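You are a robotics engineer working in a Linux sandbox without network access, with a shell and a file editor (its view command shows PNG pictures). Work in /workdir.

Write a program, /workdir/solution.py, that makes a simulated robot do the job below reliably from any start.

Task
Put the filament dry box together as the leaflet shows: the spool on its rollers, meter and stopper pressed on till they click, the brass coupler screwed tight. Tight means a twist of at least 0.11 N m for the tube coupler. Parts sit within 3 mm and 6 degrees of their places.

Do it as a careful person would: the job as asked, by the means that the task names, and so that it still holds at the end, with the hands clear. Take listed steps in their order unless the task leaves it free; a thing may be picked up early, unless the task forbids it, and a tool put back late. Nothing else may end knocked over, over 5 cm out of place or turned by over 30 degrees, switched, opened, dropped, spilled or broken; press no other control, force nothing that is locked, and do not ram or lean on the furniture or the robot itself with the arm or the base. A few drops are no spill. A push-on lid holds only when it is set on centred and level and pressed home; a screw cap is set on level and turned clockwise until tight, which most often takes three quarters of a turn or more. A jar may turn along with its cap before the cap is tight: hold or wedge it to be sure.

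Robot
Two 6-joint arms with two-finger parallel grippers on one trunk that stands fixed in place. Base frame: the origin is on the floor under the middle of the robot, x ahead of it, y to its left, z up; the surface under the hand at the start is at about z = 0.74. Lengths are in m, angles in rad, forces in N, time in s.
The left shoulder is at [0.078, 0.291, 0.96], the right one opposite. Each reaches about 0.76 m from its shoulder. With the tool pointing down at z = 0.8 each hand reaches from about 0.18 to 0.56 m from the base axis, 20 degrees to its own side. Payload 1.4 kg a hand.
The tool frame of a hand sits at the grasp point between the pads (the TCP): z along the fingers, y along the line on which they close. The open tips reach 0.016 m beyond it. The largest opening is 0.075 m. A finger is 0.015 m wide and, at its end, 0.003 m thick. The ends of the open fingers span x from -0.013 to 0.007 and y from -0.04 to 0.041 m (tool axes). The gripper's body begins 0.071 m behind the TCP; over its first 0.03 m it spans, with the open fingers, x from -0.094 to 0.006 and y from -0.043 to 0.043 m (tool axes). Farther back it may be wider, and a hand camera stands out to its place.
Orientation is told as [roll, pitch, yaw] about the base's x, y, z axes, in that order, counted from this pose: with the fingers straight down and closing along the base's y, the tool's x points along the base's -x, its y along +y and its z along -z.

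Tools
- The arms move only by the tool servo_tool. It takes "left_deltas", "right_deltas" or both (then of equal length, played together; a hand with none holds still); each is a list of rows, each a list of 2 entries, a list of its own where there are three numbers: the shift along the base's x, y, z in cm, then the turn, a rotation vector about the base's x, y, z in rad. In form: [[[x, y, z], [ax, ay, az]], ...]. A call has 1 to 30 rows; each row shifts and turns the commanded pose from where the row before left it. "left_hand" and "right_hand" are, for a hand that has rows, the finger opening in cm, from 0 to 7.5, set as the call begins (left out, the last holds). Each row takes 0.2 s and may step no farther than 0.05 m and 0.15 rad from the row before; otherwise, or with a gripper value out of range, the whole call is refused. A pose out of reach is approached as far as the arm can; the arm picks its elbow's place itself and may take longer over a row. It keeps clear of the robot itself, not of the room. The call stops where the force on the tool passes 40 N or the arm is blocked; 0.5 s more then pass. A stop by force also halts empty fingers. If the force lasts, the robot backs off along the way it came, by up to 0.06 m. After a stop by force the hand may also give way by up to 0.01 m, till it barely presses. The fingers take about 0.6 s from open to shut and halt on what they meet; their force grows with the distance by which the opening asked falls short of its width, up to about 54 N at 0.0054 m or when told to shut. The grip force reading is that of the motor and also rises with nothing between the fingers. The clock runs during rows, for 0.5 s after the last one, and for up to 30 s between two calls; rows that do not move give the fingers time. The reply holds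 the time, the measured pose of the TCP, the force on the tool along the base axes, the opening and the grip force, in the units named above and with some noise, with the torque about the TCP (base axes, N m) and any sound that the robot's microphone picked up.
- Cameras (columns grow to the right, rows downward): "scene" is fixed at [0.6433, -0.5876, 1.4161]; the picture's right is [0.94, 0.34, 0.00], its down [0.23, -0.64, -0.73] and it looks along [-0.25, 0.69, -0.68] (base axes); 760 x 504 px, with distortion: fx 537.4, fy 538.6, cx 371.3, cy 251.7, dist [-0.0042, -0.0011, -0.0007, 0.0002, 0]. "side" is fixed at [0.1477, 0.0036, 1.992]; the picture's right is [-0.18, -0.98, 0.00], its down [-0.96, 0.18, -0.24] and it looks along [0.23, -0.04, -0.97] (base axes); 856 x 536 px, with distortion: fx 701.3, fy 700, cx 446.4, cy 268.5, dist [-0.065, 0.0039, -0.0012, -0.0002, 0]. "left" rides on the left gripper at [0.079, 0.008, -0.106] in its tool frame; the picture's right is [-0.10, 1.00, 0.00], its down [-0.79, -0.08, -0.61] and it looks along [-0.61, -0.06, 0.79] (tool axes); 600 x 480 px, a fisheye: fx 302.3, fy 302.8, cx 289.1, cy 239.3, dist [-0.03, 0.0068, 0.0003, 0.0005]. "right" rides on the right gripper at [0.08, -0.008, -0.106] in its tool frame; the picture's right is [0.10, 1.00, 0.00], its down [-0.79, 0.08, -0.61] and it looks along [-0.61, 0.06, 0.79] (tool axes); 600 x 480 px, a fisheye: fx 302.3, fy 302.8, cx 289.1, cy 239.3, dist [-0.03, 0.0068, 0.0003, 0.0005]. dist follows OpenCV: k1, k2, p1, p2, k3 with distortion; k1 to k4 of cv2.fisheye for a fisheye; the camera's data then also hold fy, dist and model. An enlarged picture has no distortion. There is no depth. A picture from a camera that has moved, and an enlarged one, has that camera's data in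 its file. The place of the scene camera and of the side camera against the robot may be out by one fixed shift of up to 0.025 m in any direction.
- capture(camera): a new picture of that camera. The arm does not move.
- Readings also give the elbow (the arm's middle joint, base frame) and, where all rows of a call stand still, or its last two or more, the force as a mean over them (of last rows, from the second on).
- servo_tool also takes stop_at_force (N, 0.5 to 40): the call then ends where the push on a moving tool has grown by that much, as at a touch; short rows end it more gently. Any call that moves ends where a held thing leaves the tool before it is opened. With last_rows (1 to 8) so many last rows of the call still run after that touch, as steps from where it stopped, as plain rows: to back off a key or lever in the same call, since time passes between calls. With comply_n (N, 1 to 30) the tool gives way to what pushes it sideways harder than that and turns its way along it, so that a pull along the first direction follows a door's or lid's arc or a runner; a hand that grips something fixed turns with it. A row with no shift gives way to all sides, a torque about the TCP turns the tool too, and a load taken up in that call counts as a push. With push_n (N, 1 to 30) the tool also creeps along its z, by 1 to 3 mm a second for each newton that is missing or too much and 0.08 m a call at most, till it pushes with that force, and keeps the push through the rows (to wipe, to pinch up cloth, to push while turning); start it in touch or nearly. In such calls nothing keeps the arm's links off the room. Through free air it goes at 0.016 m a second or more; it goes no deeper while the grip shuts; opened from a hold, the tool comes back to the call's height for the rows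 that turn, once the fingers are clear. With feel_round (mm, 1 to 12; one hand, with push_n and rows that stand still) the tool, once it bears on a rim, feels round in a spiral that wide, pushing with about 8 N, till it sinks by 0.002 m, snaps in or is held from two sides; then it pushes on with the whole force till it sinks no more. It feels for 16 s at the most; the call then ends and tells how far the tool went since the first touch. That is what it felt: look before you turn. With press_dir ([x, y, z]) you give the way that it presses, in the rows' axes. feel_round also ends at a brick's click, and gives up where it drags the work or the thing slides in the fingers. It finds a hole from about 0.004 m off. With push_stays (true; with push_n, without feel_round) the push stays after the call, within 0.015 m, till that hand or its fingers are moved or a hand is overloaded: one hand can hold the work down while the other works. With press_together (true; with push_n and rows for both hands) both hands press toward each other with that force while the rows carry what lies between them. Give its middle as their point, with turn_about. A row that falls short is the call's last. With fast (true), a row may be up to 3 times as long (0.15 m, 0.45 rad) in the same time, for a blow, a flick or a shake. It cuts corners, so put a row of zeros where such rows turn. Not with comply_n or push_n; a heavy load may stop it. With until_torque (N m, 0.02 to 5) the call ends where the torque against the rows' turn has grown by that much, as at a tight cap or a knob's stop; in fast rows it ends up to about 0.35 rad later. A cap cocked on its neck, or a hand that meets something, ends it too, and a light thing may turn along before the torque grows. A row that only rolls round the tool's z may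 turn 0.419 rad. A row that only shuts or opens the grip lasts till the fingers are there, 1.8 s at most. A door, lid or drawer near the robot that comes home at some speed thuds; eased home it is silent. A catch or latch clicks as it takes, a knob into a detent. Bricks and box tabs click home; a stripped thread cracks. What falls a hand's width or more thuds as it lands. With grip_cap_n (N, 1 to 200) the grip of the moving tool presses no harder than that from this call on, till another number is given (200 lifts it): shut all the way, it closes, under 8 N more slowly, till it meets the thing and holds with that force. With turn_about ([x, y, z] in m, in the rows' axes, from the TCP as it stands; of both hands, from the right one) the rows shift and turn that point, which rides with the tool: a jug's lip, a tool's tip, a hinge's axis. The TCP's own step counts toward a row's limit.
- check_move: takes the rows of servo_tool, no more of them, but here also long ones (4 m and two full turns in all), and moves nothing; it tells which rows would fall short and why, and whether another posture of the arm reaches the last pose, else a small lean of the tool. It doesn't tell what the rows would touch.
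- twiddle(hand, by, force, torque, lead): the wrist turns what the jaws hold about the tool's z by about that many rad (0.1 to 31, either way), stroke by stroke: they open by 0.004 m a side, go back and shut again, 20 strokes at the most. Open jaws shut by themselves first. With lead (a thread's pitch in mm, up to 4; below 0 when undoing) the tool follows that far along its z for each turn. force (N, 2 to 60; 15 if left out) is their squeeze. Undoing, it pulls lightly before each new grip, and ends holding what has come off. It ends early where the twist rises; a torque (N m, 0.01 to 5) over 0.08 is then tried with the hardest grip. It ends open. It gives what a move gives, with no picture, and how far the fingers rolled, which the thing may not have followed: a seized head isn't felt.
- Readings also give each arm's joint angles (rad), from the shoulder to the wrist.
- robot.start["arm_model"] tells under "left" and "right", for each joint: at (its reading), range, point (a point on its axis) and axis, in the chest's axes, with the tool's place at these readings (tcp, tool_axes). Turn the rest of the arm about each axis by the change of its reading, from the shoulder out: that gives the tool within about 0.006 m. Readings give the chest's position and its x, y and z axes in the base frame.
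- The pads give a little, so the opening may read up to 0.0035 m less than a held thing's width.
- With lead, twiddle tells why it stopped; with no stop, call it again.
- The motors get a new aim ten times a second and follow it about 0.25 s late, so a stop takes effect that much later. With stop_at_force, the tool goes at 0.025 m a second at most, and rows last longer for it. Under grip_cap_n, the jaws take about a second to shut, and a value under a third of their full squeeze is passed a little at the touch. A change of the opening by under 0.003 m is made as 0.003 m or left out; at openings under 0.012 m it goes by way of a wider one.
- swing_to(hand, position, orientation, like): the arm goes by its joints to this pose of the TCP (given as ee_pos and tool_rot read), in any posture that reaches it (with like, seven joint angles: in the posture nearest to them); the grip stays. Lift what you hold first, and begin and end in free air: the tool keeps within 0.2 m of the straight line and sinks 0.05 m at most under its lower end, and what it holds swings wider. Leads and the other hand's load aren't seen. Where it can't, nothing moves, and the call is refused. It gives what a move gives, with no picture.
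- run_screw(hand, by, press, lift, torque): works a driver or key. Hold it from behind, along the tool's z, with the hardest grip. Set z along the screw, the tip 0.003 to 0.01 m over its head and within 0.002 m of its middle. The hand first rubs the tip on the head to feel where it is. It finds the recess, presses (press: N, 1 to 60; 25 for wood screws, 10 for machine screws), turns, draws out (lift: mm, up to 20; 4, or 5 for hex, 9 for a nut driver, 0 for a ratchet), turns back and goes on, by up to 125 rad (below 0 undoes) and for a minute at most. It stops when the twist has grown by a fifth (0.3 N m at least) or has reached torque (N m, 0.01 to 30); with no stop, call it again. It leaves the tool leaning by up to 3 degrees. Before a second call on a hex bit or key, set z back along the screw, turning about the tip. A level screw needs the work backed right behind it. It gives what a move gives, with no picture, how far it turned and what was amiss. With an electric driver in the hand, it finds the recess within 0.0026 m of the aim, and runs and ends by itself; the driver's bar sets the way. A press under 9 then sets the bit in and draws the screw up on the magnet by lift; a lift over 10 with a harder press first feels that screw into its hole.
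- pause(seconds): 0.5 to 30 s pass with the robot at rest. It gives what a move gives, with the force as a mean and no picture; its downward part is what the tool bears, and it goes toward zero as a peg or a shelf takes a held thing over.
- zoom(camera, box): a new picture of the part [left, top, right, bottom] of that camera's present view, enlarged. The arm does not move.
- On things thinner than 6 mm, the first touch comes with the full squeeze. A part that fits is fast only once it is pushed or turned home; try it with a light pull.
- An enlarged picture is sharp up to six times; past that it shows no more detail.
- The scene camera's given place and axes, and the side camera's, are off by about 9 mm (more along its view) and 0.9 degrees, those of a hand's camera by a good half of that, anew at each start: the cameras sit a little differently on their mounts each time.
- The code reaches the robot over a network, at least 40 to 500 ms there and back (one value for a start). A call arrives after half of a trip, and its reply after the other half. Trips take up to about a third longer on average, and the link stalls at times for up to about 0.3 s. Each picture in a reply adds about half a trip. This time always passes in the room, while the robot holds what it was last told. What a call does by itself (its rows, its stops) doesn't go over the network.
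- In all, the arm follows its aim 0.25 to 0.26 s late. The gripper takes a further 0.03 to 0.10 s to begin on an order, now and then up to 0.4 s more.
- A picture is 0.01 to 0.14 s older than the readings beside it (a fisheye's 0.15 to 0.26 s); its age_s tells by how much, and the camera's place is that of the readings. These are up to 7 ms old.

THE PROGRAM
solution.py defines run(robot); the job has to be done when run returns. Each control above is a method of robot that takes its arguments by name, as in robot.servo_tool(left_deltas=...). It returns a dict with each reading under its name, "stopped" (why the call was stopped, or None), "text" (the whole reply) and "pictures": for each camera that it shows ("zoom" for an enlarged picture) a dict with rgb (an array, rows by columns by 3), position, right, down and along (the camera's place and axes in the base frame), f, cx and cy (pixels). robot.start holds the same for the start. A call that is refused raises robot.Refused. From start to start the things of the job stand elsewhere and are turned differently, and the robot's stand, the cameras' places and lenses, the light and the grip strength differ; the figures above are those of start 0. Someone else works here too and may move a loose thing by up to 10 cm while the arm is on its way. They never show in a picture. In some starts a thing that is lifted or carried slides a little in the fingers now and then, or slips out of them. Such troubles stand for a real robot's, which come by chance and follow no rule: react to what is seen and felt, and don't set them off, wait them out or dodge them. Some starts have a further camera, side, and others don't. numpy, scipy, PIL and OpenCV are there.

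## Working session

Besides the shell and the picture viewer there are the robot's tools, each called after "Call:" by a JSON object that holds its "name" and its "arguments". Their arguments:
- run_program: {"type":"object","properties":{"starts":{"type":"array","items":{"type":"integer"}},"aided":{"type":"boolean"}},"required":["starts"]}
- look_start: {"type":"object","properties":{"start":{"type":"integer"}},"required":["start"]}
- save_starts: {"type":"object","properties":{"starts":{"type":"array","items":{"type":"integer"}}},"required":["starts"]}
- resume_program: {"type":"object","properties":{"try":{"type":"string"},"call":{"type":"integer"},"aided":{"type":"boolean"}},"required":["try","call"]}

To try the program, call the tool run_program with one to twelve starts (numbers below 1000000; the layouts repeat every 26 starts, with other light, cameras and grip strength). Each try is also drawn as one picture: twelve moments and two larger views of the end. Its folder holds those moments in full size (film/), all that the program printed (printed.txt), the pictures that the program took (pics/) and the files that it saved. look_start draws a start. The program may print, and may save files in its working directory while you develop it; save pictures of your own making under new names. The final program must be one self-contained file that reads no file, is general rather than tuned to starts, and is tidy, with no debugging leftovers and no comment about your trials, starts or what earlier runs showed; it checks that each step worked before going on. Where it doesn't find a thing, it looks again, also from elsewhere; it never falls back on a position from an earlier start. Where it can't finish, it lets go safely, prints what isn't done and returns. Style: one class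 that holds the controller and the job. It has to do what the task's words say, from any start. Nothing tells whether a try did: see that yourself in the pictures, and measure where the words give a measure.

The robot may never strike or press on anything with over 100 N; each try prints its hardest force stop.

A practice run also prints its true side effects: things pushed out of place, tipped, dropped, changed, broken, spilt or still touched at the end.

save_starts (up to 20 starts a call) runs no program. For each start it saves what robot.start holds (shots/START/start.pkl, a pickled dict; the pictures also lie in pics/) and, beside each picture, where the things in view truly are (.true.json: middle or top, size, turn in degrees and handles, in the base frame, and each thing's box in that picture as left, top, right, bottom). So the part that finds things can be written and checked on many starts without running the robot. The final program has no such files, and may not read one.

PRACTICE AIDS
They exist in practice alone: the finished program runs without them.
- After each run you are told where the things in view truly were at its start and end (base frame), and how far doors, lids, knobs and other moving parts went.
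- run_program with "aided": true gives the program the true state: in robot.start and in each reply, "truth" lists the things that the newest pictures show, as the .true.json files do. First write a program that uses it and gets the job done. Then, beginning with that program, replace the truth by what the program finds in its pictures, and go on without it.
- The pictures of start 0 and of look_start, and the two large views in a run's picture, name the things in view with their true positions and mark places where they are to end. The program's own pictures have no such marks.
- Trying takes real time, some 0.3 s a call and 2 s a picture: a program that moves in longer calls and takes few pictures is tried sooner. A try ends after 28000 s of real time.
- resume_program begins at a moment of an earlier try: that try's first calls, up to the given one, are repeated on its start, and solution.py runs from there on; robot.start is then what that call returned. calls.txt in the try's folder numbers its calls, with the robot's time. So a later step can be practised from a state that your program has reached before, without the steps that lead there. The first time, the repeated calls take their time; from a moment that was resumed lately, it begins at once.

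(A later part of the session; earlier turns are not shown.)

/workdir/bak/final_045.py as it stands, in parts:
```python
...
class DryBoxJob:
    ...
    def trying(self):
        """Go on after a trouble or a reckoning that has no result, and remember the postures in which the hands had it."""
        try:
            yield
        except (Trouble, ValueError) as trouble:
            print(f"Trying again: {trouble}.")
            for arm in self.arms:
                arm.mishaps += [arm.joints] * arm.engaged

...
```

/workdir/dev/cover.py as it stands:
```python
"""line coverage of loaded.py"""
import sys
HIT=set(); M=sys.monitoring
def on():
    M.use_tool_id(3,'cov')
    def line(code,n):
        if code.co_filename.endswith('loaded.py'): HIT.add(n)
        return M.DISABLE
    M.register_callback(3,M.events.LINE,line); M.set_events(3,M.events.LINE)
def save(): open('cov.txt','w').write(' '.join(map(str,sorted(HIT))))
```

Call:
{"name": "run_program", "arguments": {"starts": [141,145,149,150,140,142,147,151], "aided": true}}

```text
start 141: the program ran to its end; ended at 2178 s after 1199 calls; force stops 0; side effects: none; picture: runs/049_start141/film.png
truly, at the start (base frame, m): roller base middle [0.536, 0.006, 0.76], turned -85.0 degrees; spool roller middle [0.469, -0.173, 0.756], turned -164.0 degrees; desiccant cartridge middle [0.335, -0.005, 0.775], turned 146.0 degrees; spool roller middle [0.551, -0.318, 0.75], turned -119.0 degrees; desiccant cartridge middle [0.284, 0.133, 0.751], turned 44.0 degrees; sample spool middle [0.537, -0.189, 0.809], turned -91.0 degrees; clear hood middle [0.492, 0.217, 0.829], turned -1.0 degrees; humidity meter middle [0.301, -0.082, 0.752], turned 133.0 degrees; outlet stopper middle [0.296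, -0.18, 0.748], turned -84.0 degrees; tube coupler middle [0.377, 0.293, 0.755], turned -80.0 degrees; roller rest middle [0.381, -0.18, 0.752], turned -91.0 degrees; dry box kit board middle [0.462, 0.013, 0.743], turned -91.0 degrees; spool cradle middle [0.537, -0.189, 0.753], turned -91.0 degrees; folded blue t-shirt middle [0.455, 0.445, 0.771], turned -89.0 degrees; folded blue t-shirt middle [0.465, 0.45, 0.75], turned -91.0 degrees
truly, at the end (base frame, m): roller base middle [0.539, 0.002, 0.76], turned -88.0 degrees; spool roller middle [0.538, 0.039, 0.768], turned 92.0 degrees; desiccant cartridge middle [0.537, 0.08, 0.783], turned -88.0 degrees; spool roller middle [0.54, -0.034, 0.768], turned 92.0 degrees; desiccant cartridge middle [0.542, -0.075, 0.783], turned -88.0 degrees; sample spool middle [0.537, 0.002, 0.825], turned -88.0 degrees; clear hood middle [0.539, 0.003, 0.837], turned 92.0 degrees; humidity meter middle [0.541, -0.059, 0.905], turned 91.0 degrees; outlet stopper middle [0.56, 0.05, 0.905], turned 9.0 degrees; tube coupler middle [0.521, 0.079, 0.906], turned 175.0 degrees; folded blue t-shirt middle [0.455, 0.445, 0.771], turned -89.0 degrees; folded blue t-shirt middle [0.465, 0.45, 0.75], turned -91.0 degrees; blue t-shirt middle [0.488, -0.499, 0.777], its own corners (two of the hem, then the upper outer ends) [[0.464, -0.528, 0.745], [0.475, -0.469, 0.745], [0.458, -0.41, 0.745], [0.534, -0.545, 0.745]], the middle of its top edge [0.502, -0.472, 0.804], 19% lying open; shirt basket middle [0.48, -0.49, 0.77], turned -90.0 degrees; roller rest middle [0.382, -0.181, 0.752], turned -91.0 degrees

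start 145: the program ran to its end; ended at 2048 s after 1029 calls; force stops 0; side effects: none; picture: runs/049_start145/film.png
truly, at the start (base frame, m): roller base middle [0.44, 0.0, 0.76], turned -90.0 degrees; spool roller middle [0.441, -0.323, 0.75], turned -63.0 degrees; desiccant cartridge middle [0.534, 0.032, 0.775], turned -9.0 degrees; spool roller middle [0.351, -0.333, 0.75], turned 102.0 degrees; desiccant cartridge middle [0.343, -0.105, 0.775], turned 134.0 degrees; sample spool middle [0.49, -0.2, 0.809], turned -90.0 degrees; clear hood middle [0.478, 0.206, 0.829], turned -6.0 degrees; humidity meter middle [0.246, 0.175, 0.752], turned -99.0 degrees; outlet stopper middle [0.267, 0.098, 0.754], turned 20.0 degrees; tube coupler middle [0.391, 0.294, 0.752], turned -23.0 degrees; roller rest middle [0.334, -0.195, 0.752], turned -90.0 degrees; dry box kit board middle [0.41, 0.0, 0.743], turned -90.0 degrees; spool cradle middle [0.49, -0.2, 0.753], turned -90.0 degrees; folded blue t-shirt middle [0.405, 0.445, 0.771], turned -89.0 degrees; folded blue t-shirt middle [0.415, 0.449, 0.75], turned -91.0 degrees; blue t-shirt middle [0.438, -0.499, 0.777], its own corners (two of the hem, then the upper outer ends) [[0.414, -0.528, 0.745], [0.425, -0.469, 0.745], [0.408, -0.41, 0.745], [0.484, -0.545, 0.745]], the middle of its top edge [0.452, -0.472, 0.804], 19% lying open
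truly, at the end (base frame, m): roller base middle [0.441, -0.003, 0.76], turned -92.0 degrees; spool roller middle [0.441, -0.04, 0.768], turned -92.0 degrees; desiccant cartridge middle [0.44, -0.081, 0.783], turned -92.0 degrees; spool roller middle [0.443, 0.033, 0.768], turned 88.0 degrees; desiccant cartridge middle [0.444, 0.074, 0.783], turned -91.0 degrees; sample spool middle [0.443, -0.003, 0.825], turned 88.0 degrees; clear hood middle [0.442, -0.004, 0.837], turned 89.0 degrees; humidity meter middle [0.441, -0.066, 0.905], turned 90.0 degrees; outlet stopper middle [0.465, 0.041, 0.905], turned 120.0 degrees; tube coupler middle [0.428, 0.072, 0.906], turned 166.0 degrees; folded blue t-shirt middle [0.405, 0.445, 0.771], turned -89.0 degrees; blue t-shirt middle [0.438, -0.499, 0.777], its own corners (two of the hem, then the upper outer ends) [[0.414, -0.528, 0.745], [0.425, -0.469, 0.745], [0.408, -0.41, 0.745], [0.484, -0.545, 0.745]], the middle of its top edge [0.452, -0.472, 0.804], 19% lying open; shirt basket middle [0.43, -0.49, 0.77], turned -90.0 degrees; folded blue t-shirt middle [0.415, 0.449, 0.75], turned -91.0 degrees; roller rest middle [0.334, -0.195, 0.752], turned -90.0 degrees; spool cradle middle [0.49, -0.2, 0.753], turned -90.0 degrees

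start 149: the program ran to its end; ended at 1925 s after 1033 calls; force stops 0; side effects: none; picture: runs/049_start149/film.png
truly, at the start (base frame, m): roller base middle [0.385, -0.014, 0.76], turned -76.0 degrees; spool roller middle [0.284, -0.216, 0.759], turned -90.0 degrees; desiccant cartridge middle [0.5, 0.052, 0.775], turned 99.0 degrees; spool roller middle [0.284, -0.276, 0.759], turned -90.0 degrees; desiccant cartridge middle [0.483, -0.123, 0.775], turned -1.0 degrees; sample spool middle [0.366, -0.37, 0.8], turned -90.0 degrees; clear hood middle [0.385, 0.155, 0.829], turned 0.0 degrees; humidity meter middle [0.205, -0.308, 0.753], turned 30.0 degrees; outlet stopper middle [0.366, 0.233, 0.754], turned -3.0 degrees; tube coupler middle [0.314, 0.242, 0.753], turned 152.0 degrees; dry box kit board middle [0.36, -0.05, 0.743], turned -90.0 degrees; roller rest middle [0.284, -0.245, 0.752], turned -90.0 degrees; spool cradle middle [0.44, -0.25, 0.753], turned -90.0 degrees; folded blue t-shirt middle [0.355, 0.395, 0.771], turned -89.0 degrees; folded blue t-shirt middle [0.365, 0.399, 0.75], turned -91.0 degrees; dry box leaflet middle [0.683, 0.0, 0.873], turned -85.0 degrees
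truly, at the end (base frame, m): roller base middle [0.387, -0.016, 0.76], turned -76.0 degrees; spool roller middle [0.395, -0.051, 0.768], turned -76.0 degrees; desiccant cartridge middle [0.369, 0.061, 0.783], turned 104.0 degrees; spool roller middle [0.378, 0.019, 0.768], turned -76.0 degrees; desiccant cartridge middle [0.406, -0.091, 0.783], turned -76.0 degrees; sample spool middle [0.388, -0.016, 0.825], turned -76.0 degrees; clear hood middle [0.387, -0.015, 0.837], turned 104.0 degrees; humidity meter middle [0.402, -0.075, 0.905], turned 104.0 degrees; outlet stopper middle [0.398, 0.035, 0.905], turned -97.0 degrees; tube coupler middle [0.353, 0.055, 0.906], turned -42.0 degrees; blue t-shirt middle [0.388, -0.554, 0.776], its own corners (two of the hem, then the upper outer ends) [[0.364, -0.583, 0.745], [0.374, -0.524, 0.745], [0.358, -0.465, 0.745], [0.434, -0.599, 0.745]], the middle of its top edge [0.402, -0.527, 0.803], 19% lying open; folded blue t-shirt middle [0.355, 0.395, 0.771], turned -89.0 degrees; shirt basket middle [0.38, -0.545, 0.77], turned -90.0 degrees; folded blue t-shirt middle [0.365, 0.399, 0.75], turned -91.0 degrees; roller rest middle [0.284, -0.246, 0.752], turned -90.0 degrees; spool cradle middle [0.44, -0.25, 0.753], turned -90.0 degrees

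start 150: the program ran to its end; ended at 1926 s after 1066 calls; force stops 0; side effects: none; picture: runs/049_start150/film.png
truly, at the start (base frame, m): roller base middle [0.48, -0.106, 0.76], turned -92.0 degrees; spool roller middle [0.369, -0.269, 0.759], turned -92.0 degrees; desiccant cartridge middle [0.35, 0.109, 0.775], turned -103.0 degrees; spool roller middle [0.354, -0.333, 0.758], turned 1.0 degrees; desiccant cartridge middle [0.362, -0.065, 0.775], turned 97.0 degrees; sample spool middle [0.511, -0.415, 0.802], turned 126.0 degrees; clear hood middle [0.512, 0.091, 0.829], turned 3.0 degrees; humidity meter middle [0.591, -0.175, 0.754], turned 176.0 degrees; outlet stopper middle [0.282, 0.002, 0.748], turned -91.0 degrees; tube coupler middle [0.323, 0.037, 0.755], turned 88.0 degrees; roller rest middle [0.368, -0.298, 0.752], turned -92.0 degrees; folded blue t-shirt middle [0.455, 0.345, 0.771], turned -89.0 degrees; blue t-shirt middle [0.488, -0.602, 0.776], its own corners (two of the hem, then the upper outer ends) [[0.464, -0.63, 0.745], [0.475, -0.571, 0.745], [0.459, -0.512, 0.745], [0.534, -0.647, 0.745]], the middle of its top edge [0.502, -0.576, 0.804], 19% lying open; dry box kit board middle [0.45, -0.106, 0.743], turned -92.0 degrees; shirt basket middle [0.48, -0.591, 0.77], turned -90.0 degrees; folded blue t-shirt middle [0.465, 0.349, 0.75], turned -91.0 degrees
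truly, at the end (base frame, m): roller base middle [0.482, -0.108, 0.76], turned -93.0 degrees; spool roller middle [0.485, -0.072, 0.768], turned -93.0 degrees; desiccant cartridge middle [0.478, -0.186, 0.783], turned 87.0 degrees; spool roller middle [0.48, -0.145, 0.768], turned -93.0 degrees; desiccant cartridge middle [0.487, -0.031, 0.783], turned 86.0 degrees; sample spool middle [0.484, -0.108, 0.825], turned -93.0 degrees; clear hood middle [0.482, -0.107, 0.837], turned -93.0 degrees; humidity meter middle [0.485, -0.045, 0.905], turned -93.0 degrees; outlet stopper middle [0.457, -0.152, 0.905], turned 156.0 degrees; tube coupler middle [0.494, -0.184, 0.906], turned 106.0 degrees; blue t-shirt middle [0.488, -0.602, 0.776], its own corners (two of the hem, then the upper outer ends) [[0.464, -0.63, 0.745], [0.475, -0.571, 0.745], [0.459, -0.512, 0.745], [0.534, -0.647, 0.745]], the middle of its top edge [0.502, -0.576, 0.804], 19% lying open; folded blue t-shirt middle [0.455, 0.345, 0.771], turned -89.0 degrees; shirt basket middle [0.48, -0.592, 0.77], turned -90.0 degrees; roller rest middle [0.368, -0.297, 0.752], turned -92.0 degrees; folded blue t-shirt middle [0.465, 0.349, 0.75], turned -91.0 degrees; spool cradle middle [0.526, -0.291, 0.753], turned -96.0 degrees

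start 140: the program ran to its end; ended at 2550 s after 1043 calls; force stops 0; side effects: none; picture: runs/049_start140/film.png
truly, at the start (base frame, m): roller base middle [0.487, -0.064, 0.76], turned 120.0 degrees; spool roller middle [0.427, -0.358, 0.754], turned -10.0 degrees; desiccant cartridge middle [0.242, 0.054, 0.772], turned -127.0 degrees; spool roller middle [0.415, -0.236, 0.756], turned -151.0 degrees; desiccant cartridge middle [0.292, -0.149, 0.775], turned -25.0 degrees; sample spool middle [0.49, -0.25, 0.809], turned -90.0 degrees; clear hood middle [0.435, 0.155, 0.829], turned 0.0 degrees; humidity meter middle [0.27, -0.334, 0.754], turned -155.0 degrees; outlet stopper middle [0.245, 0.175, 0.748], turned 94.0 degrees; tube coupler middle [0.458, 0.079, 0.755], turned -166.0 degrees; roller rest middle [0.334, -0.245, 0.752], turned -90.0 degrees; dry box kit board middle [0.41, -0.05, 0.743], turned -90.0 degrees; folded blue t-shirt middle [0.405, 0.395, 0.771], turned -89.0 degrees; folded blue t-shirt middle [0.415, 0.399, 0.75], turned -91.0 degrees; spool cradle middle [0.49, -0.25, 0.753], turned -90.0 degrees; dry box leaflet middle [0.711, -0.065, 0.873], turned -89.0 degrees
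truly, at the end (base frame, m): roller base middle [0.489, -0.069, 0.76], turned 119.0 degrees; spool roller middle [0.507, -0.1, 0.768], turned 119.0 degrees; desiccant cartridge middle [0.527, -0.137, 0.783], turned -61.0 degrees; spool roller middle [0.472, -0.037, 0.768], turned 119.0 degrees; desiccant cartridge middle [0.452, -0.001, 0.783], turned -61.0 degrees; sample spool middle [0.49, -0.069, 0.825], turned 119.0 degrees; clear hood middle [0.49, -0.068, 0.837], turned -61.0 degrees; humidity meter middle [0.46, -0.014, 0.905], turned -61.0 degrees; outlet stopper middle [0.493, -0.119, 0.905], turned -53.0 degrees; tube coupler middle [0.541, -0.127, 0.906], turned -51.0 degrees; folded blue t-shirt middle [0.405, 0.395, 0.771], turned -89.0 degrees; dry box leaflet middle [0.711, -0.065, 0.873], turned -89.0 degrees; dry box kit board middle [0.411, -0.05, 0.743], turned -90.0 degrees; folded blue t-shirt middle [0.415, 0.399, 0.75], turned -91.0 degrees; spool cradle middle [0.49, -0.251, 0.753], turned -90.0 degrees; roller rest middle [0.335, -0.245, 0.752], turned -90.0 degrees
  r = _umath_linalg.det(a, signature=signature)

start 142: the program ran to its end; ended at 2304 s after 1074 calls; force stops 4, the hardest at 48 N; side effects: none; picture: runs/049_start142/film.png
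truly, at the start (base frame, m): roller base middle [0.384, -0.154, 0.76], turned -63.0 degrees; spool roller middle [0.33, -0.308, 0.759], turned -91.0 degrees; desiccant cartridge middle [0.55, -0.089, 0.775], turned 145.0 degrees; spool roller middle [0.385, -0.434, 0.753], turned -19.0 degrees; desiccant cartridge middle [0.27, -0.424, 0.775], turned -129.0 degrees; sample spool middle [0.485, -0.345, 0.809], turned -91.0 degrees; clear hood middle [0.438, 0.061, 0.829], turned -1.0 degrees; humidity meter middle [0.252, -0.218, 0.753], turned 82.0 degrees; outlet stopper middle [0.547, -0.201, 0.754], turned -154.0 degrees; tube coupler middle [0.295, -0.011, 0.755], turned 180.0 degrees; roller rest middle [0.33, -0.337, 0.752], turned -91.0 degrees; dry box kit board middle [0.409, -0.144, 0.743], turned -91.0 degrees; spool cradle middle [0.485, -0.345, 0.753], turned -91.0 degrees; folded blue t-shirt middle [0.405, 0.295, 0.771], turned -89.0 degrees; folded blue t-shirt middle [0.415, 0.299, 0.75], turned -91.0 degrees; dry box leaflet middle [0.73, -0.208, 0.873], turned -92.0 degrees
truly, at the end (base frame, m): roller base middle [0.449, 0.06, 0.76], turned 91.0 degrees; desiccant cartridge middle [0.45, -0.017, 0.783], turned -89.0 degrees; spool roller middle [0.448, 0.024, 0.768], turned -89.0 degrees; desiccant cartridge middle [0.447, 0.139, 0.783], turned -89.0 degrees; sample spool middle [0.447, 0.06, 0.825], turned 91.0 degrees; clear hood middle [0.45, 0.059, 0.837], turned 91.0 degrees; humidity meter middle [0.451, -0.003, 0.905], turned 92.0 degrees; outlet stopper middle [0.483, -0.226, 0.754], turned -36.0 degrees; tube coupler middle [0.432, 0.135, 0.906], turned 69.0 degrees; roller rest middle [0.33, -0.337, 0.752], turned -91.0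 degrees; blue t-shirt middle [0.438, -0.649, 0.777], its own corners (two of the hem, then the upper outer ends) [[0.414, -0.678, 0.745], [0.425, -0.619, 0.745], [0.408, -0.56, 0.745], [0.484, -0.695, 0.745]], the middle of its top edge [0.452, -0.622, 0.804], 19% lying open; shirt basket middle [0.43, -0.64, 0.77], turned -90.0 degrees; folded blue t-shirt middle [0.405, 0.295, 0.771], turned -89.0 degrees; folded blue t-shirt middle [0.415, 0.299, 0.75], turned -91.0 degrees; spool cradle middle [0.485, -0.345, 0.753], turned -91.0 degrees

start 147: the program ran to its end; ended at 1914 s after 971 calls; force stops 0; side effects: none; picture: runs/049_start147/film.png
truly, at the start (base frame, m): roller base middle [0.446, -0.18, 0.76], turned -88.0 degrees; spool roller middle [0.422, -0.343, 0.756], turned 164.0 degrees; desiccant cartridge middle [0.25, -0.247, 0.772], turned -54.0 degrees; spool roller middle [0.376, -0.48, 0.753], turned 15.0 degrees; desiccant cartridge middle [0.538, -0.094, 0.775], turned -155.0 degrees; sample spool middle [0.504, -0.378, 0.809], turned -88.0 degrees; clear hood middle [0.433, 0.025, 0.829], turned 2.0 degrees; humidity meter middle [0.254, 0.059, 0.753], turned -87.0 degrees; outlet stopper middle [0.273, -0.125, 0.754], turned -75.0 degrees; tube coupler middle [0.505, -0.044, 0.755], turned 76.0 degrees; roller rest middle [0.347, -0.378, 0.752], turned -88.0 degrees; blue t-shirt middle [0.438, -0.649, 0.777], its own corners (two of the hem, then the upper outer ends) [[0.414, -0.678, 0.745], [0.425, -0.619, 0.745], [0.408, -0.56, 0.745], [0.484, -0.695, 0.745]], the middle of its top edge [0.452, -0.622, 0.804], 19% lying open; shirt basket middle [0.43, -0.64, 0.77], turned -90.0 degrees; dry box kit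 board middle [0.416, -0.181, 0.743], turned -88.0 degrees; folded blue t-shirt middle [0.405, 0.295, 0.771], turned -89.0 degrees; folded blue t-shirt middle [0.415, 0.299, 0.75], turned -91.0 degrees
truly, at the end (base frame, m): roller base middle [0.45, -0.178, 0.76], turned -91.0 degrees; spool roller middle [0.449, -0.214, 0.768], turned -91.0 degrees; desiccant cartridge middle [0.448, -0.256, 0.783], turned -91.0 degrees; spool roller middle [0.452, -0.142, 0.768], turned 89.0 degrees; desiccant cartridge middle [0.452, -0.1, 0.783], turned -91.0 degrees; sample spool middle [0.451, -0.178, 0.825], turned 89.0 degrees; clear hood middle [0.451, -0.177, 0.837], turned -91.0 degrees; humidity meter middle [0.452, -0.115, 0.905], turned -91.0 degrees; outlet stopper middle [0.428, -0.223, 0.905], turned 153.0 degrees; tube coupler middle [0.466, -0.254, 0.906], turned 47.0 degrees; roller rest middle [0.347, -0.378, 0.752], turned -88.0 degrees; blue t-shirt middle [0.438, -0.649, 0.777], its own corners (two of the hem, then the upper outer ends) [[0.414, -0.678, 0.745], [0.425, -0.619, 0.745], [0.408, -0.56, 0.745], [0.484, -0.695, 0.745]], the middle of its top edge [0.452, -0.622, 0.804], 19% lying open; shirt basket middle [0.43, -0.64, 0.77], turned -90.0 degrees; folded blue t-shirt middle [0.405, 0.295, 0.771], turned -89.0 degrees; folded blue t-shirt middle [0.415, 0.299, 0.75], turned -91.0 degrees; spool cradle middle [0.503, -0.377, 0.753], turned -88.0 degrees

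start 151: the program ran to its end; ended at 1861 s after 991 calls; force stops 0; side effects: none; picture: runs/049_start151/film.png
truly, at the start (base frame, m): roller base middle [0.44, -0.1, 0.76], turned -90.0 degrees; spool roller middle [0.399, -0.392, 0.753], turned -137.0 degrees; desiccant cartridge middle [0.556, -0.291, 0.775], turned 9.0 degrees; spool roller middle [0.341, -0.395, 0.754], turned -15.0 degrees; desiccant cartridge middle [0.527, -0.128, 0.775], turned 83.0 degrees; sample spool middle [0.49, -0.3, 0.809], turned -90.0 degrees; clear hood middle [0.435, 0.105, 0.829], turned 0.0 degrees; humidity meter middle [0.271, -0.029, 0.754], turned 150.0 degrees; outlet stopper middle [0.246, 0.089, 0.748], turned -123.0 degrees; tube coupler middle [0.457, 0.034, 0.755], turned -18.0 degrees; blue t-shirt middle [0.438, -0.599, 0.777], its own corners (two of the hem, then the upper outer ends) [[0.414, -0.628, 0.745], [0.425, -0.569, 0.745], [0.408, -0.51, 0.745], [0.484, -0.645, 0.745]], the middle of its top edge [0.452, -0.572, 0.804], 19% lying open; shirt basket middle [0.43, -0.59, 0.77], turned -90.0 degrees; roller rest middle [0.334, -0.295, 0.752], turned -90.0 degrees; dry box kit board middle [0.41, -0.1, 0.743], turned -90.0 degrees; folded blue t-shirt middle [0.405, 0.345, 0.771], turned -89.0 degrees; folded blue t-shirt middle [0.415, 0.349, 0.75], turned -91.0 degrees
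truly, at the end (base frame, m): roller base middle [0.44, -0.102, 0.76], turned -92.0 degrees; spool roller middle [0.439, -0.139, 0.768], turned -92.0 degrees; desiccant cartridge middle [0.443, -0.025, 0.783], turned 88.0 degrees; spool roller middle [0.442, -0.066, 0.768], turned -92.0 degrees; desiccant cartridge middle [0.438, -0.181, 0.783], turned 88.0 degrees; sample spool middle [0.44, -0.102, 0.825], turned 88.0 degrees; clear hood middle [0.439, -0.102, 0.837], turned -92.0 degrees; humidity meter middle [0.442, -0.04, 0.905], turned -92.0 degrees; outlet stopper middle [0.416, -0.147, 0.905], turned 16.0 degrees; tube coupler middle [0.452, -0.179, 0.906], turned 93.0 degrees; blue t-shirt middle [0.438, -0.599, 0.777], its own corners (two of the hem, then the upper outer ends) [[0.414, -0.628, 0.745], [0.425, -0.569, 0.745], [0.408, -0.51, 0.745], [0.484, -0.645, 0.745]], the middle of its top edge [0.452, -0.572, 0.804], 19% lying open; folded blue t-shirt middle [0.405, 0.345, 0.771], turned -89.0 degrees; shirt basket middle [0.43, -0.59, 0.77], turned -90.0 degrees; folded blue t-shirt middle [0.415, 0.349, 0.75], turned -91.0 degrees; roller rest middle [0.334, -0.295, 0.752], turned -90.0 degrees; spool cradle middle [0.489, -0.3, 0.753], turned -90.0 degrees
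```

```bash
cd /workdir; cp bak/final_045.py solution.py; for s in 142 141 145 149 150 140 147 151; do echo "== $s"; grep -E "INJECT|Trying|Giving|Not done|MOVED|Traceback|Error|put together|!!" runs/049_start$s/log.txt | grep -v "heard: snap\|heard: click" | sed -E 's/^\[([0-9]+) [0-9]+s\] +/\1 /; s/np.str_//g; s/Trying again: /!! /; s/ from \[\[.*//; s/INJECT /+/' | grep -v "pretends\|was refused" | cut -c1-110 | uniq -c | sed -E 's/^ +1 //' | paste -sd'|' | cut -c1-3000; done
```

```text
== 142
77 +rim roller 1|!! the base doesn't take the roller 1.|253 +drop cartridge 2|304 +amiss roller 1|381 +unseen spool|419 !! ['heard: thud', 'stopped in row 6 (right hand): the held thing left the tool.']|!! the hood slipped out of the fingers.|489 +nobase|566 +refused stopper|650 !! ['stopped in row 8 (right hand): the held thing left the tool.']|!! the coupler slipped out of the fingers.|883 +amiss hood|902 !! ['stopped in row 7 (right hand): the held thing left the tool.']|!! the hood slipped out of the fingers.|917 +unseen meter|1002 MOVED hood to [ 384. -155.  855.]|1002 MOVED meter to [358. -98. 922.]|1002 MOVED coupler to [ 431. -216.  924.]|1004 MOVED base to [ 373. -105.  760.]|1004 MOVED hood to [379. -83. 862.]|1004 MOVED meter to [357. -18. 924.]|1004 MOVED coupler to [ 426. -138.  936.]|!! the right hand met something.|1006 MOVED hood to [379. -84. 883.]|1006 MOVED meter to [357. -19. 944.]|1006 MOVED coupler to [ 427. -139.  958.]|1008 MOVED base to [283. -13. 760.]|1008 MOVED hood to [267. -13. 866.]|1008 MOVED meter to [206. -42. 928.]|1008 MOVED coupler to [315.  43. 939.]|1009 MOVED hood to [281. -12. 859.]|1009 MOVED meter to [230. -47. 926.]|1009 MOVED coupler to [334.  45. 927.]|1009 !! ['stops so far: 1, the hardest at 48 N', 'stopped in row 11 (right hand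): the force on the tool passed|!! the right arm was stopped (stopped in row 11 (right hand): the force on the tool passed its limit at 48 N (|1011 MOVED hood to [285. -10. 878.]|1011 MOVED meter to [228. -41. 944.]|1011 MOVED coupler to [337.  46. 949.]|1013 MOVED hood to [285. -10. 837.]|1013 MOVED meter to [228. -34. 905.]|1013 MOVED coupler to [349.  35. 906.]|1013 !! ['stops so far: 2, the hardest at 48 N', 'stopped in row 23 (right hand): the arm was blocked (hand on|!! the right arm was stopped (stopped in row 23 (right hand): the arm was blocked (hand on something outside);|1015 MOVED hood to [289.  -7. 861.]|1015 MOVED meter to [231. -32. 927.]|1015 MOVED coupler to [351.  37. 931.]|1017 MOVED hood to [286.  -8. 837.]|1017 MOVED meter to [229. -33. 905.]|1017 MOVED coupler to [349.  36. 906.]|1017 !! ['stops so far: 3, the hardest at 48 N', 'stopped in row 16 (right hand): the force on the tool passed|!! the right arm was stopped (stopped in row 16 (right hand): the force on the tool passed its limit at 40 N (|1019 !! ['heard: pop', 'stops so far: 3, the hardest at 48 N']|1021 !! ['stops so far: 4, the hardest at 48 N', 'stopped in row 27 (right hand): the force on the tool passed|!! the right arm was stopped (stopped in row 27 (right hand): the force on the tool passed its limit at 44 N (|1025 MOVED base to [300.  -6. 760.]|1025 MOVED hood to [300.  -5. 837.]|1025 MOVED meter to [252. -44. 905.]|1025 MOVED coupler to [349.  55. 906.]|1025 !! ['stops so far: 5, the hardest at 48 N', 'stopped in row 8 (right hand): the force on the tool passed |!! the right arm was stopped (stopped in row 8 (right hand): the force on the tool passed its limit at 48 N (t|1029 !! ['stop
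== 141
86 +rim roller 1|!! the base doesn't take the roller 1.|203 MOVED roller to [ 484. -308.  751.]|!! the roller 2 is not where it was.|362 +amiss cartridge 2|478 +unseen spool|552 +nobase|626 +refused stopper|675 +drop meter|!! the left hand met something.|1098 +amiss hood|1160 +unseen meter|The dry box is put together.
== 145
143 +drop cartridge 2|194 +amiss roller 1|235 +unseen cartridge 1|344 +nobase|!! the base doesn't take the hood.|556 +refused stopper|618 +rim meter|892 +amiss hood|!! the hood can't be set down from this grasp.|984 +unseen meter|The dry box is put together.
== 149
94 +rim roller 1|242 +drop cartridge 2|314 !! ['stopped in row 6 (right hand): the held thing left the tool.']|!! the spool slipped out of the fingers.|364 +unseen spool|387 +amiss spool|470 +nobase|569 +refused stopper|945 +amiss hood|1003 +unseen meter|The dry box is put together.
== 150
98 +drop roller 2|155 +refused cartridge 1|265 +amiss roller 1|362 +unseen spool|429 +nobase|!! the fingers don't come to rest at the meter.|604 +rim meter|922 +amiss hood|1028 +unseen meter|The dry box is put together.
== 140
190 +unseen cartridge 1|226 +refused spool|250 +amiss spool|351 +nobase|473 +rim stopper|531 +drop meter|894 +amiss hood|953 +unseen meter|!! the meter is not where it was.|1042 !! ["right hand out of reach, approached as far as the arm can: row 4 (row 4: the arm can't take that pos|!! the right arm was stopped (out of reach).|Traceback (most recent call last):|    raise LinAlgError("SVD did not converge")|numpy.linalg.LinAlgError: SVD did not converge|!! SVD did not converge.|Traceback (most recent call last):|    raise LinAlgError("SVD did not converge")|numpy.linalg.LinAlgError: SVD did not converge|!! SVD did not converge.|Traceback (most recent call last):|    raise LinAlgError("SVD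 did not converge")|numpy.linalg.LinAlgError: SVD did not converge|!! SVD did not converge.|Traceback (most recent call last):|    raise LinAlgError("SVD did not converge")|numpy.linalg.LinAlgError: SVD did not converge|!! SVD did not converge.|Traceback (most recent call last):|    raise LinAlgError("SVD did not converge")|numpy.linalg.LinAlgError: SVD did not converge|!! SVD did not converge.|Traceback (most recent call last):|    raise LinAlgError("SVD did not converge")|numpy.linalg.LinAlgError: SVD did not converge|!! SVD did not converge.|Traceback (most recent call last):|    raise LinAlgError("SVD did not converge")|numpy.linalg.LinAlgError: SVD did not converge|!! SVD did not converge.|Traceback (most recent call last):|    raise LinAlgError("SVD did not converge")|numpy.linalg.LinAlgError: SVD did not converge|!! SVD did not converge.|Traceback (most recent call last):|    raise LinAlgError("SVD did not converge")|numpy.linalg.LinAlgError: SVD did not converge|!! SVD did not converge.|Traceback (most recent call last):|    raise LinAlgError("SVD did not converge")|numpy.linalg.LinAlgError: SVD did not converge|!! SVD did not converge.|Traceback (most recent call last):|    raise LinAlgError("SVD did not converge")|numpy.linalg.LinAlgError: SVD did not converge|!! SVD did not converge.|Traceback (most recent call last):|    raise LinAlgError("SVD did not converge")|numpy.linalg.LinAlgError: SVD did not converge|!! SVD did not converge.|Traceback (most recent call last):|Giving up: the meter could not be fitted.|Not done: meter.
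== 147
82 +drop roller 2|195 +amiss roller 1|248 +unseen cartridge 1|282 +refused spool|350 +nobase|456 !! ['heard: thud']|457 MOVED stopper to [ 221. -249.  748.]|582 +rim meter|883 +amiss hood|941 +unseen meter|The dry box is put together.
== 151
149 +drop cartridge 2|197 +unseen cartridge 1|221 +amiss cartridge 2|360 +nobase|453 +refused stopper|472 +rim stopper|901 +amiss hood|959 +unseen meter|The dry box is put together.
```

View /workdir/runs/049_start142/film.png

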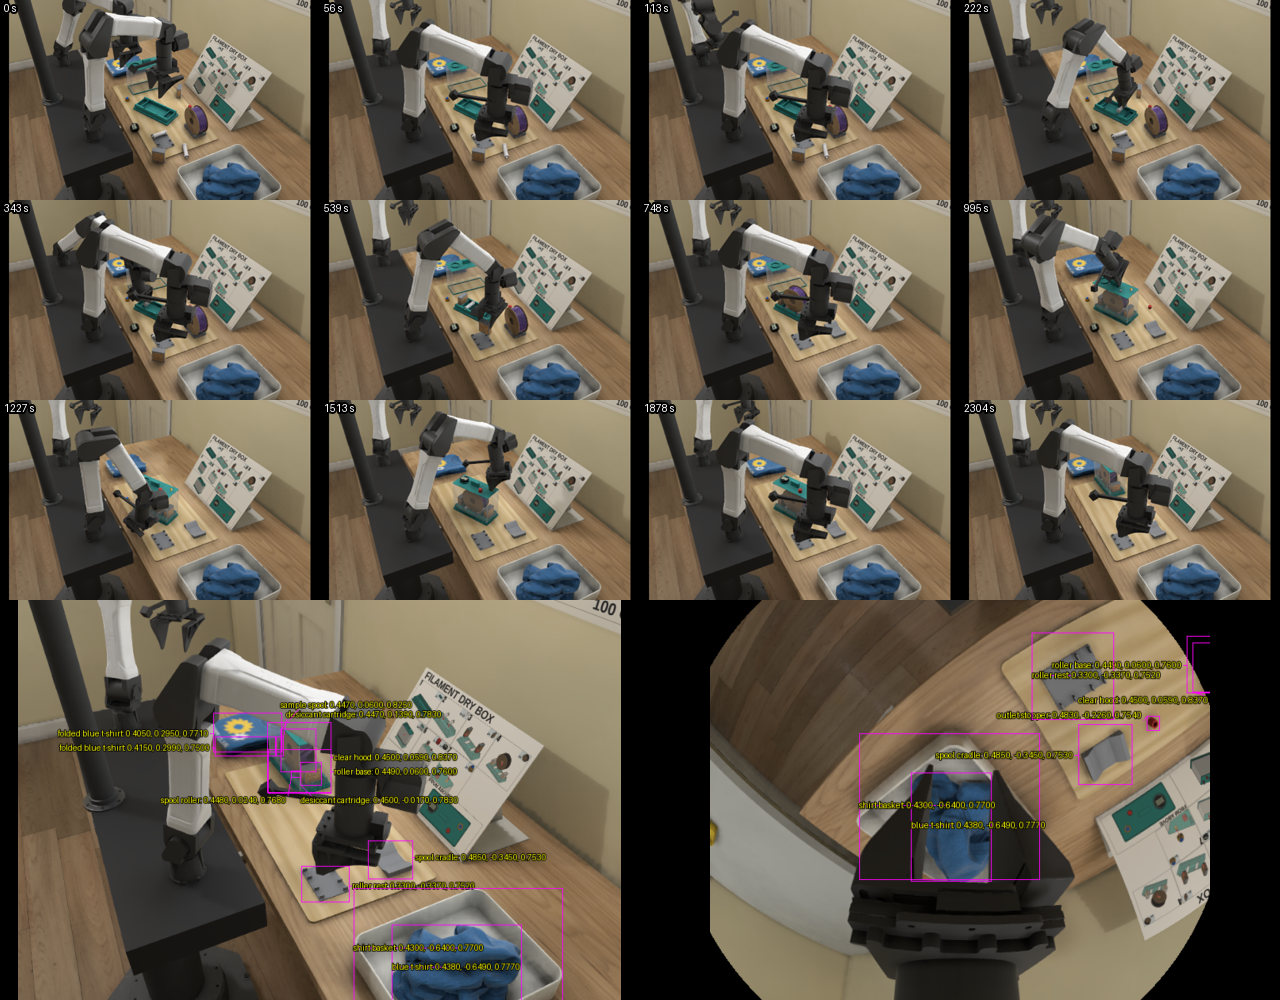

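```bash
cd /workdir && awk '/INJECT amiss hood/{p=1} p' runs/049_start142/log.txt | cut -c1-190 | grep -v "settle\|MOVED" | head -64
```

```text
[883 1756s] INJECT amiss hood
[883 1756s] INSPECT ['hood', 'stopper', 'meter', 'coupler']
[885 1762s]   refit hood sup 0.67 seen 0.21 moved [-0.5  0.1 -0.8  1.5  2.7 -1. ]
[886 1762s]   refit hood sup 0.50 seen 0.18 moved [ 0.1 -0.2 -0.5 -1.2  0.9 -1. ]
[886 1762s]   refit stopper sup 0.64 seen 0.72 moved [ 0.4  0.1  0.5 -5.6 -3.9 -0.9]
[886 1762s]   judge stopper seated [0.1 2.4] 0.4deg True 0.00 [([45.8, -22.5, 159.5], -49.0, 0)]
[887 1762s]   refit hood sup 0.56 seen 0.17 moved [-0.2  0.3  0.2  1.3 -1.5  0.2]
[887 1762s]   refit meter sup 0.61 seen 0.74 moved [  0.7  -0.3   0.2 -15.    5.9  -0.6]
[887 1762s]   judge meter seated [0.6 1.9] 1.6deg True 0.00 [([-61.7, 0.1, 159.5], 1.0, 0)]
[888 1762s]   refit hood sup 0.48 seen 0.09 moved [ 0.2 -0.4 -0.3  0.1  0.7  0. ]
[888 1762s]   refit coupler sup 0.50 seen 0.76 moved [ -0.9   0.8   0.9   3.7 -10.3  -0.6]
[888 1762s]   judge coupler seated [0.4 1.8] 0.7deg True 3.03 [([76.5, 15.1, 160.5], -22.0, 0)]
[893 1781s]   refit hood sup 0.52 seen 0.32 moved [ 1.9  0.2  3.  -0.2  1.3  9.4]
[893 1781s] TAKE hood right cost 0.95 width 44 tilt 30 to base
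[897 1799s]   refit hood sup 0.68 seen 0.30 moved [ -2.2  -0.3  -2.   -3.5   9.8 -12.3]
[900 1803s]   refit hood sup 0.62 seen 0.27 moved [-0.1  0.8 -0.4 -1.2 -0.3  2.7]
[902 1807s]   !! ['stopped in row 7 (right hand): the held thing left the tool.']
Trying again: the hood slipped out of the fingers.
[906 1813s] FIND hood [ 393.4 -154.2  801. ]
    cand fallen hood 1 levels 5s [(32, 58, [380, -160, 755]), (19, 44, [400, -187, 750]), (8, 36, [395, -228, 792])]
[914 1832s]   found [ 381.9 -159.5  838.1] z-axis [0.02, 0.0, 1.0] [([0.384, -0.155, 0.837], 0)]
[914 1832s] INSPECT ['hood']
[916 1841s]   refit base sup 0.36 seen 0.12 moved [-1.6 -0.3 -0.   0.4 -0.5  2.8]
[917 1841s]   refit base sup 0.33 seen 0.15 moved [-0.4 -0.2 -0.  -0.2  0.5 -0.2]
[917 1841s]   refit hood sup 0.56 seen 0.40 moved [ -3.7  -1.   -0.1 -11.6  20.4   2.5]
[917 1841s]   judge hood seated [0.7 0.3] 2.4deg False 0.00 [([-0.0, 0.0, 91.5], 0.0, 0)]
[917 1841s] PLACED hood [([-0.0, 0.0, 91.5], 0.0, 0)]
[917 1841s] INJECT unseen meter
[917 1841s] INSPECT ['hood', 'stopper', 'meter', 'coupler']
[919 1847s]   refit hood sup 0.69 seen 0.25 moved [  5.9   2.8  -0.4  16.2 -36.9  -4. ]
[920 1847s]   refit base sup 0.01 seen 0.09 moved [-0.1 -0.   0.  -0.1  0.2 -0.2]
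[920 1847s]   refit hood sup 0.50 seen 0.35 moved [-1.  -0.5  0.1 -2.7  5.9 -0. ]
[920 1847s]   judge hood seated [3.5 0.5] 0.6deg False 0.00 [([-0.0, 0.0, 91.5], 0.0, 0)]
[921 1847s]   refit hood sup 0.52 seen 0.12 moved [ 1.   1.  -0.3  1.7 -3.6 -0.4]
[921 1847s]   refit stopper sup 0.01 seen 0.71 moved [ 1.4  1.4  1.5 -0.8  1.   0. ]
[921 1847s]   judge stopper unseen [0.1 2.4] 0.4deg True 0.00 [([45.8, -22.5, 159.5], -49.0, 0)]
[922 1847s]   refit hood sup 0.54 seen 0.16 moved [-0.3 -0.1  0.1 -1.   2.4  0.9]
[922 1847s]   refit coupler sup 0.01 seen 0.68 moved [-0.6 -0.9 -0.7 -2.5 -2.4 -0. ]
[922 1847s]   judge coupler unseen [0.4 1.8] 0.7deg True 3.03 [([76.5, 15.1, 160.5], -22.0, 0)]
[927 1868s]   refit hood sup 0.58 seen 0.23 moved [-1.4 -1.5  0.7  1.7 -8.3  2.8]
[928 1868s]   refit hood sup 0.54 seen 0.17 moved [-0.7  1.2 -1.  -0.2  1.7 -0. ]
[928 1868s]   refit stopper sup 0.01 seen 0.71 moved [-0.5 -0.  -0.1  1.7  0.7 -0. ]
[928 1868s]   judge stopper unseen [0.1 2.4] 0.4deg True 0.00 [([45.8, -22.5, 159.5], -49.0, 0)]
[929 1868s]   refit hood sup 0.59 seen 0.10 moved [-0.2  0.3 -0.3  0.4  1.1  0.3]
[929 1868s]   refit coupler sup 0.02 seen 0.71 moved [-0.2 -0.2 -0.1  0.2  1.5  0.2]
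[929 1868s]   judge coupler unseen [0.4 1.8] 0.7deg True 3.03 [([76.5, 15.1, 160.5], -22.0, 0)]
[929 1868s] FIND stopper [ 380.3 -106.6  906. ]
    cand stopper 1 levels 0s []
    cand stopper 19 levels 2s [(70, 92, [376, -202, 910]), (64, 89, [380, -206, 907]), (63, 84, [373, -199, 912])]
[940 1906s]   found [ 376.2 -202.4  910.1] z-axis [0.0, 0.02, 1.0] [([0.383, -0.206, 0.905], 0)]
[940 1906s] FIND meter [ 406.1 -213.1  906.6]
    cand meter 1 levels 0s []
    cand meter 19 levels 3s [(36, 45, [272, -179, 904]), (24, 36, [272, -179, 906]), (21, 35, [271, -179, 904])]
    cand stopper 1 levels 0s []
    cand stopper 19 levels 2s [(61, 95, [382, -210, 905]), (55, 84, [383, -210, 906]), (54, 83, [383, -210, 906])]
[949 1934s]   found [ 271.9 -178.9  903.8] z-axis [0.03, -0.01, -1.0] [([0.358, -0.099, 0.905], 0)]
[949 1934s] FIND coupler [333.4 -95.8 907.5]
    cand coupler 1 levels 0s []
    cand coupler 19 levels 3s [(11, 24, [322, 45, 930]), (12, 24, [420, 42, 934]), (10, 19, [432, 42, 938])]
    cand coupler 1 levels 1s []
    cand coupler 19 levels 8s [(15, 24, [306, -331, 938]), (9, 22, [281, 132, 931]), (14, 22, [309, -337, 938])]
    cand coupler 1 levels 4s [(26, 37, [308, 216, 764]), (11, 27, [304, 216, 759]), (11, 24, [306, 215, 766])]
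    cand coupler 19 levels 9s [(54, 73, [429, -222, 906]), (24, 41, [426, -225, 913]), (22, 36, [427, -220, 909])]
    cand meter 1 levels 8s [(17, 25, [188, -84, 751]), (14, 25, [345, -210, 756]), (14, 24, [317, -158, 758])]
```

```bash
cd /workdir && awk '/INJECT unseen meter/{p=1} p' runs/049_start140/log.txt | cut -c1-230 | grep -v "settle\|MOVED\|\^\^" | head -84
```

```text
[953 2202s] INJECT unseen meter
[953 2202s] INSPECT ['hood', 'stopper', 'meter', 'coupler']
[955 2206s]   refit hood sup 0.59 seen 0.30 moved [ 1.2  1.1 -2.   0.5 -9.5 -1. ]
[956 2206s]   refit base sup 0.32 seen 0.14 moved [-4.7 -0.8  2.9  6.   1.8  4.6]
[956 2206s]   refit hood sup 0.72 seen 0.23 moved [ 4.4  0.4 -2.7 -4.6 -4.8 -4.5]
[956 2206s]   judge hood seated [1.7 4.6] 0.4deg False 0.00 [([0.4, -1.4, 91.5], -180.0, 0)]
[957 2206s]   refit hood sup 0.45 seen 0.21 moved [-0.8  0.3 -0.1 -3.9  6.4  0.5]
[957 2206s]   refit stopper sup 0.68 seen 0.57 moved [ 0.3 -0.1 -0.9  5.3 -2.7 -0. ]
[957 2206s]   judge stopper seated [0.3 0.9] 0.4deg True 0.00 [([-45.7, 20.7, 159.5], -172.0, 0)]
[958 2206s]   refit hood sup 0.59 seen 0.11 moved [ 1.5  0.7 -0.9  4.4 -6.4 -0.1]
[958 2206s]   refit coupler sup 0.83 seen 0.71 moved [-0.8 -0.  -0.   0.2 -4.4 -2.5]
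[958 2206s]   judge coupler seated [1.8 2.2] 0.3deg True 3.02 [([-75.9, -17.4, 160.5], -170.0, 0)]
[962 2229s]   refit hood sup 0.58 seen 0.21 moved [ 0.4 -1.6  0.4  0.3 -1.7  0.7]
[962 2229s] FIND meter [460.3 -24.2 907.6]
    cand meter 1 levels 1s [(42, 51, [422, -73, 754])]
[973 2265s]   found [421.9 -73.2 754.3] z-axis [0.88, 0.47, 0.05] [([0.46, -0.014, 0.905], 0)]
[973 2265s] PLACED hood [([0.4, -1.4, 91.5], -180.0, 0)]
[975 2272s]   refit meter sup 0.16 seen 0.80 moved [ -3.7   0.1  -0.4  17.7 -49.6  -0.5]
Trying again: the meter is not where it was.
[975 2272s] FIND meter [421.8 -73.2 754.3]
    cand meter 1 levels 1s [(9, 20, [465, -221, 772]), (9, 20, [476, -211, 760]), (11, 19, [492, -225, 766])]
    cand meter 19 levels 12s [(19, 28, [351, -14, 912]), (14, 25, [334, -16, 917]), (13, 25, [292, -163, 898])]
    cand meter 1 levels 7s [(15, 23, [199, -87, 758]), (9, 21, [508, -233, 761]), (11, 21, [497, -224, 764])]
    cand meter 19 levels 15s [(14, 23, [406, -56, 888]), (9, 21, [508, -233, 761]), (11, 21, [497, -224, 764])]
    cand meter 1 levels 13s [(10, 21, [626, -1, 761]), (8, 18, [190, 24, 747]), (7, 18, [467, -225, 769])]
    cand meter 19 levels 13s [(48, 75, [456, -24, 910]), (47, 66, [457, -24, 909]), (43, 65, [456, -24, 910])]
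[1018 2442s]   ORIENT meter by 180 now 3 [0]
[1018 2442s]   found [456.3 -24.1 909.5] z-axis [0.03, 0.04, 1.0] [([0.46, -0.014, 0.905], 0)]
[1018 2442s] INSPECT ['meter']
[1021 2484s]   refit hood sup 0.47 seen 0.30 moved [ 0.1 -0.   0.3 -0.9 -1.3 -1.5]
[1022 2484s]   refit hood sup 0.55 seen 0.24 moved [-4.   1.   7.6 15.2  6.5  1.7]
[1022 2484s]   refit meter sup 0.59 seen 0.56 moved [ 3.7  0.8 -2.5 13.9 14.1 33.9]
[1022 2484s]   ORIENT meter by 2 now 1 [0]
[1022 2484s]   judge meter amiss [3.2 7.8] 1.4deg False 0.00 [([62.2, -1.3, 159.5], -180.0, 0)]
[1025 2502s]   refit hood sup 0.53 seen 0.28 moved [ 2.8  1.8 -5.2 -9.5  2.   4.9]
[1026 2502s]   refit hood sup 0.44 seen 0.24 moved [ 0.1  0.5 -0.1  2.7 -1.4 -0.9]
[1026 2502s]   refit meter sup 0.44 seen 0.76 moved [  0.8   2.5   0.9  -1.5 -20.5 -11.1]
[1026 2502s]   judge meter seated [1.  1.2] 1.1deg False 0.00 [([62.2, -1.3, 159.5], -180.0, 0)]
[1026 2502s] PRESS meter right cost 6.60 tilt 15
[1029 2522s]   refit hood sup 0.62 seen 0.17 moved [ 0.8 -2.5 -2.  -7.5 -2.9 -4. ]
[1029 2522s]   refit meter sup 0.63 seen 0.77 moved [-1.3 -0.8  2.3 15.2 14.9 15.9]
[1029 2522s]   judge meter seated [0.5 1. ] 0.6deg False 0.00 [([62.2, -1.3, 159.5], -180.0, 0)]
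[1035 2536s]    press [-0.8 -1.6 -3.9] [-8.3 11.1  0.8] F [-4.7 -3.6  4.5] T [-20. -10.  30.] lead [ 2. 43. 34. 10.  0.  2.]
[1036 2538s]    press [-0.4 -2.1 -5.6] [-8.3 11.1  0.1] F [ 2.6  1.7 16.8] T [-100.   60.   40.] lead [ 4. 68. 82. -2.  0.  4.]
[1037 2540s]    press [-1.7 -2.6 -8.1] [-7.6  9.3  2. ] F [ 1.5  0.9 21.9] T [-140.   80.   10.] lead [  5. 110.  88.  12.   0.   7.]
[1038 2541s]    press [-1.9 -2.9 -9.6] [-8.9 12.   0.6] F [ 0.2  0.1 25.2] T [-150.   70.   30.] lead [  7. 135. 119.   5.   0.   8.]
[1039 2543s]    press [ -2.8  -2.7 -15.3] [-15.5  20.9   2. ] F [-0.8 -0.4 29.4] T [-80.  10.  30.] lead [  7. 150. 146.   0.   0.  10.]
[1040 2545s]    press [-0.6 -1.5 -3.5] [ 14.8 -21.    1.7] F [ 3.4  2.  10.4] T [-60.  50.   0.] lead [  9. 222. 140.  19.  -1.  12.]
[1041 2547s]    press [-1.2 -1.6 -3.9] [-1.5  2.3  3.1] F [-3.9 -3.1  5. ] T [-40. -20.  20.] lead [  9. 237. 121.  51.  -1.  14.]
[1042 2549s]   !! ["right hand out of reach, approached as far as the arm can: row 4 (row 4: the arm can't take that pose from this posture; short by 0.009 m and 0.017 rad)"]
Trying again: the right arm was stopped (out of reach).
Traceback (most recent call last):
  File "solution.py", line 49, in trying
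    try: yield
  File "/workdir/runs/049_start140/loaded.py", line 2277, in install
    self.clear_up()
  File "/workdir/runs/049_start140/loaded.py", line 2249, in clear_up
    self.free_hands()
  File "/workdir/runs/049_start140/loaded.py", line 2236, in free_hands
    self.release(arm)
  File "/workdir/runs/049_start140/loaded.py", line 2021, in release
    self.relax(arm)
  File "/workdir/runs/049_start140/loaded.py", line 1307, in relax
    self.send(arm, [arm.joints + self.slack(arm, arm.joints)] * 2)
  File "solution.py", line 17, in send
    return super().send(arm,*a,**k)
  File "/workdir/dev/devjob.py", line 71, in send
    r=super().send(arm,*a,**k)
  File "/workdir/runs/049_start140/loaded.py", line 1196, in send
    step = between(aim, tool)
  File "/workdir/runs/049_start140/loaded.py", line 80, in between
    return np.r_[end[:3, 3] - start[:3, 3], turn_of(end[:3, :3] @ start[:3, :3].T)]
  File "/workdir/runs/049_start140/loaded.py", line 27, in turn_of
    return Rotation.from_matrix(matrix[..., :3, :3]).as_rotvec()
  File "scipy/spatial/transform/_rotation.pyx", line 1159, in scipy.spatial.transform._rotation.Rotation.from_matrix
numpy.linalg.LinAlgError: SVD did not converge
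Trying again: SVD did not converge.
Traceback (most recent call last):
  File "solution.py", line 49, in trying
    try: yield
```

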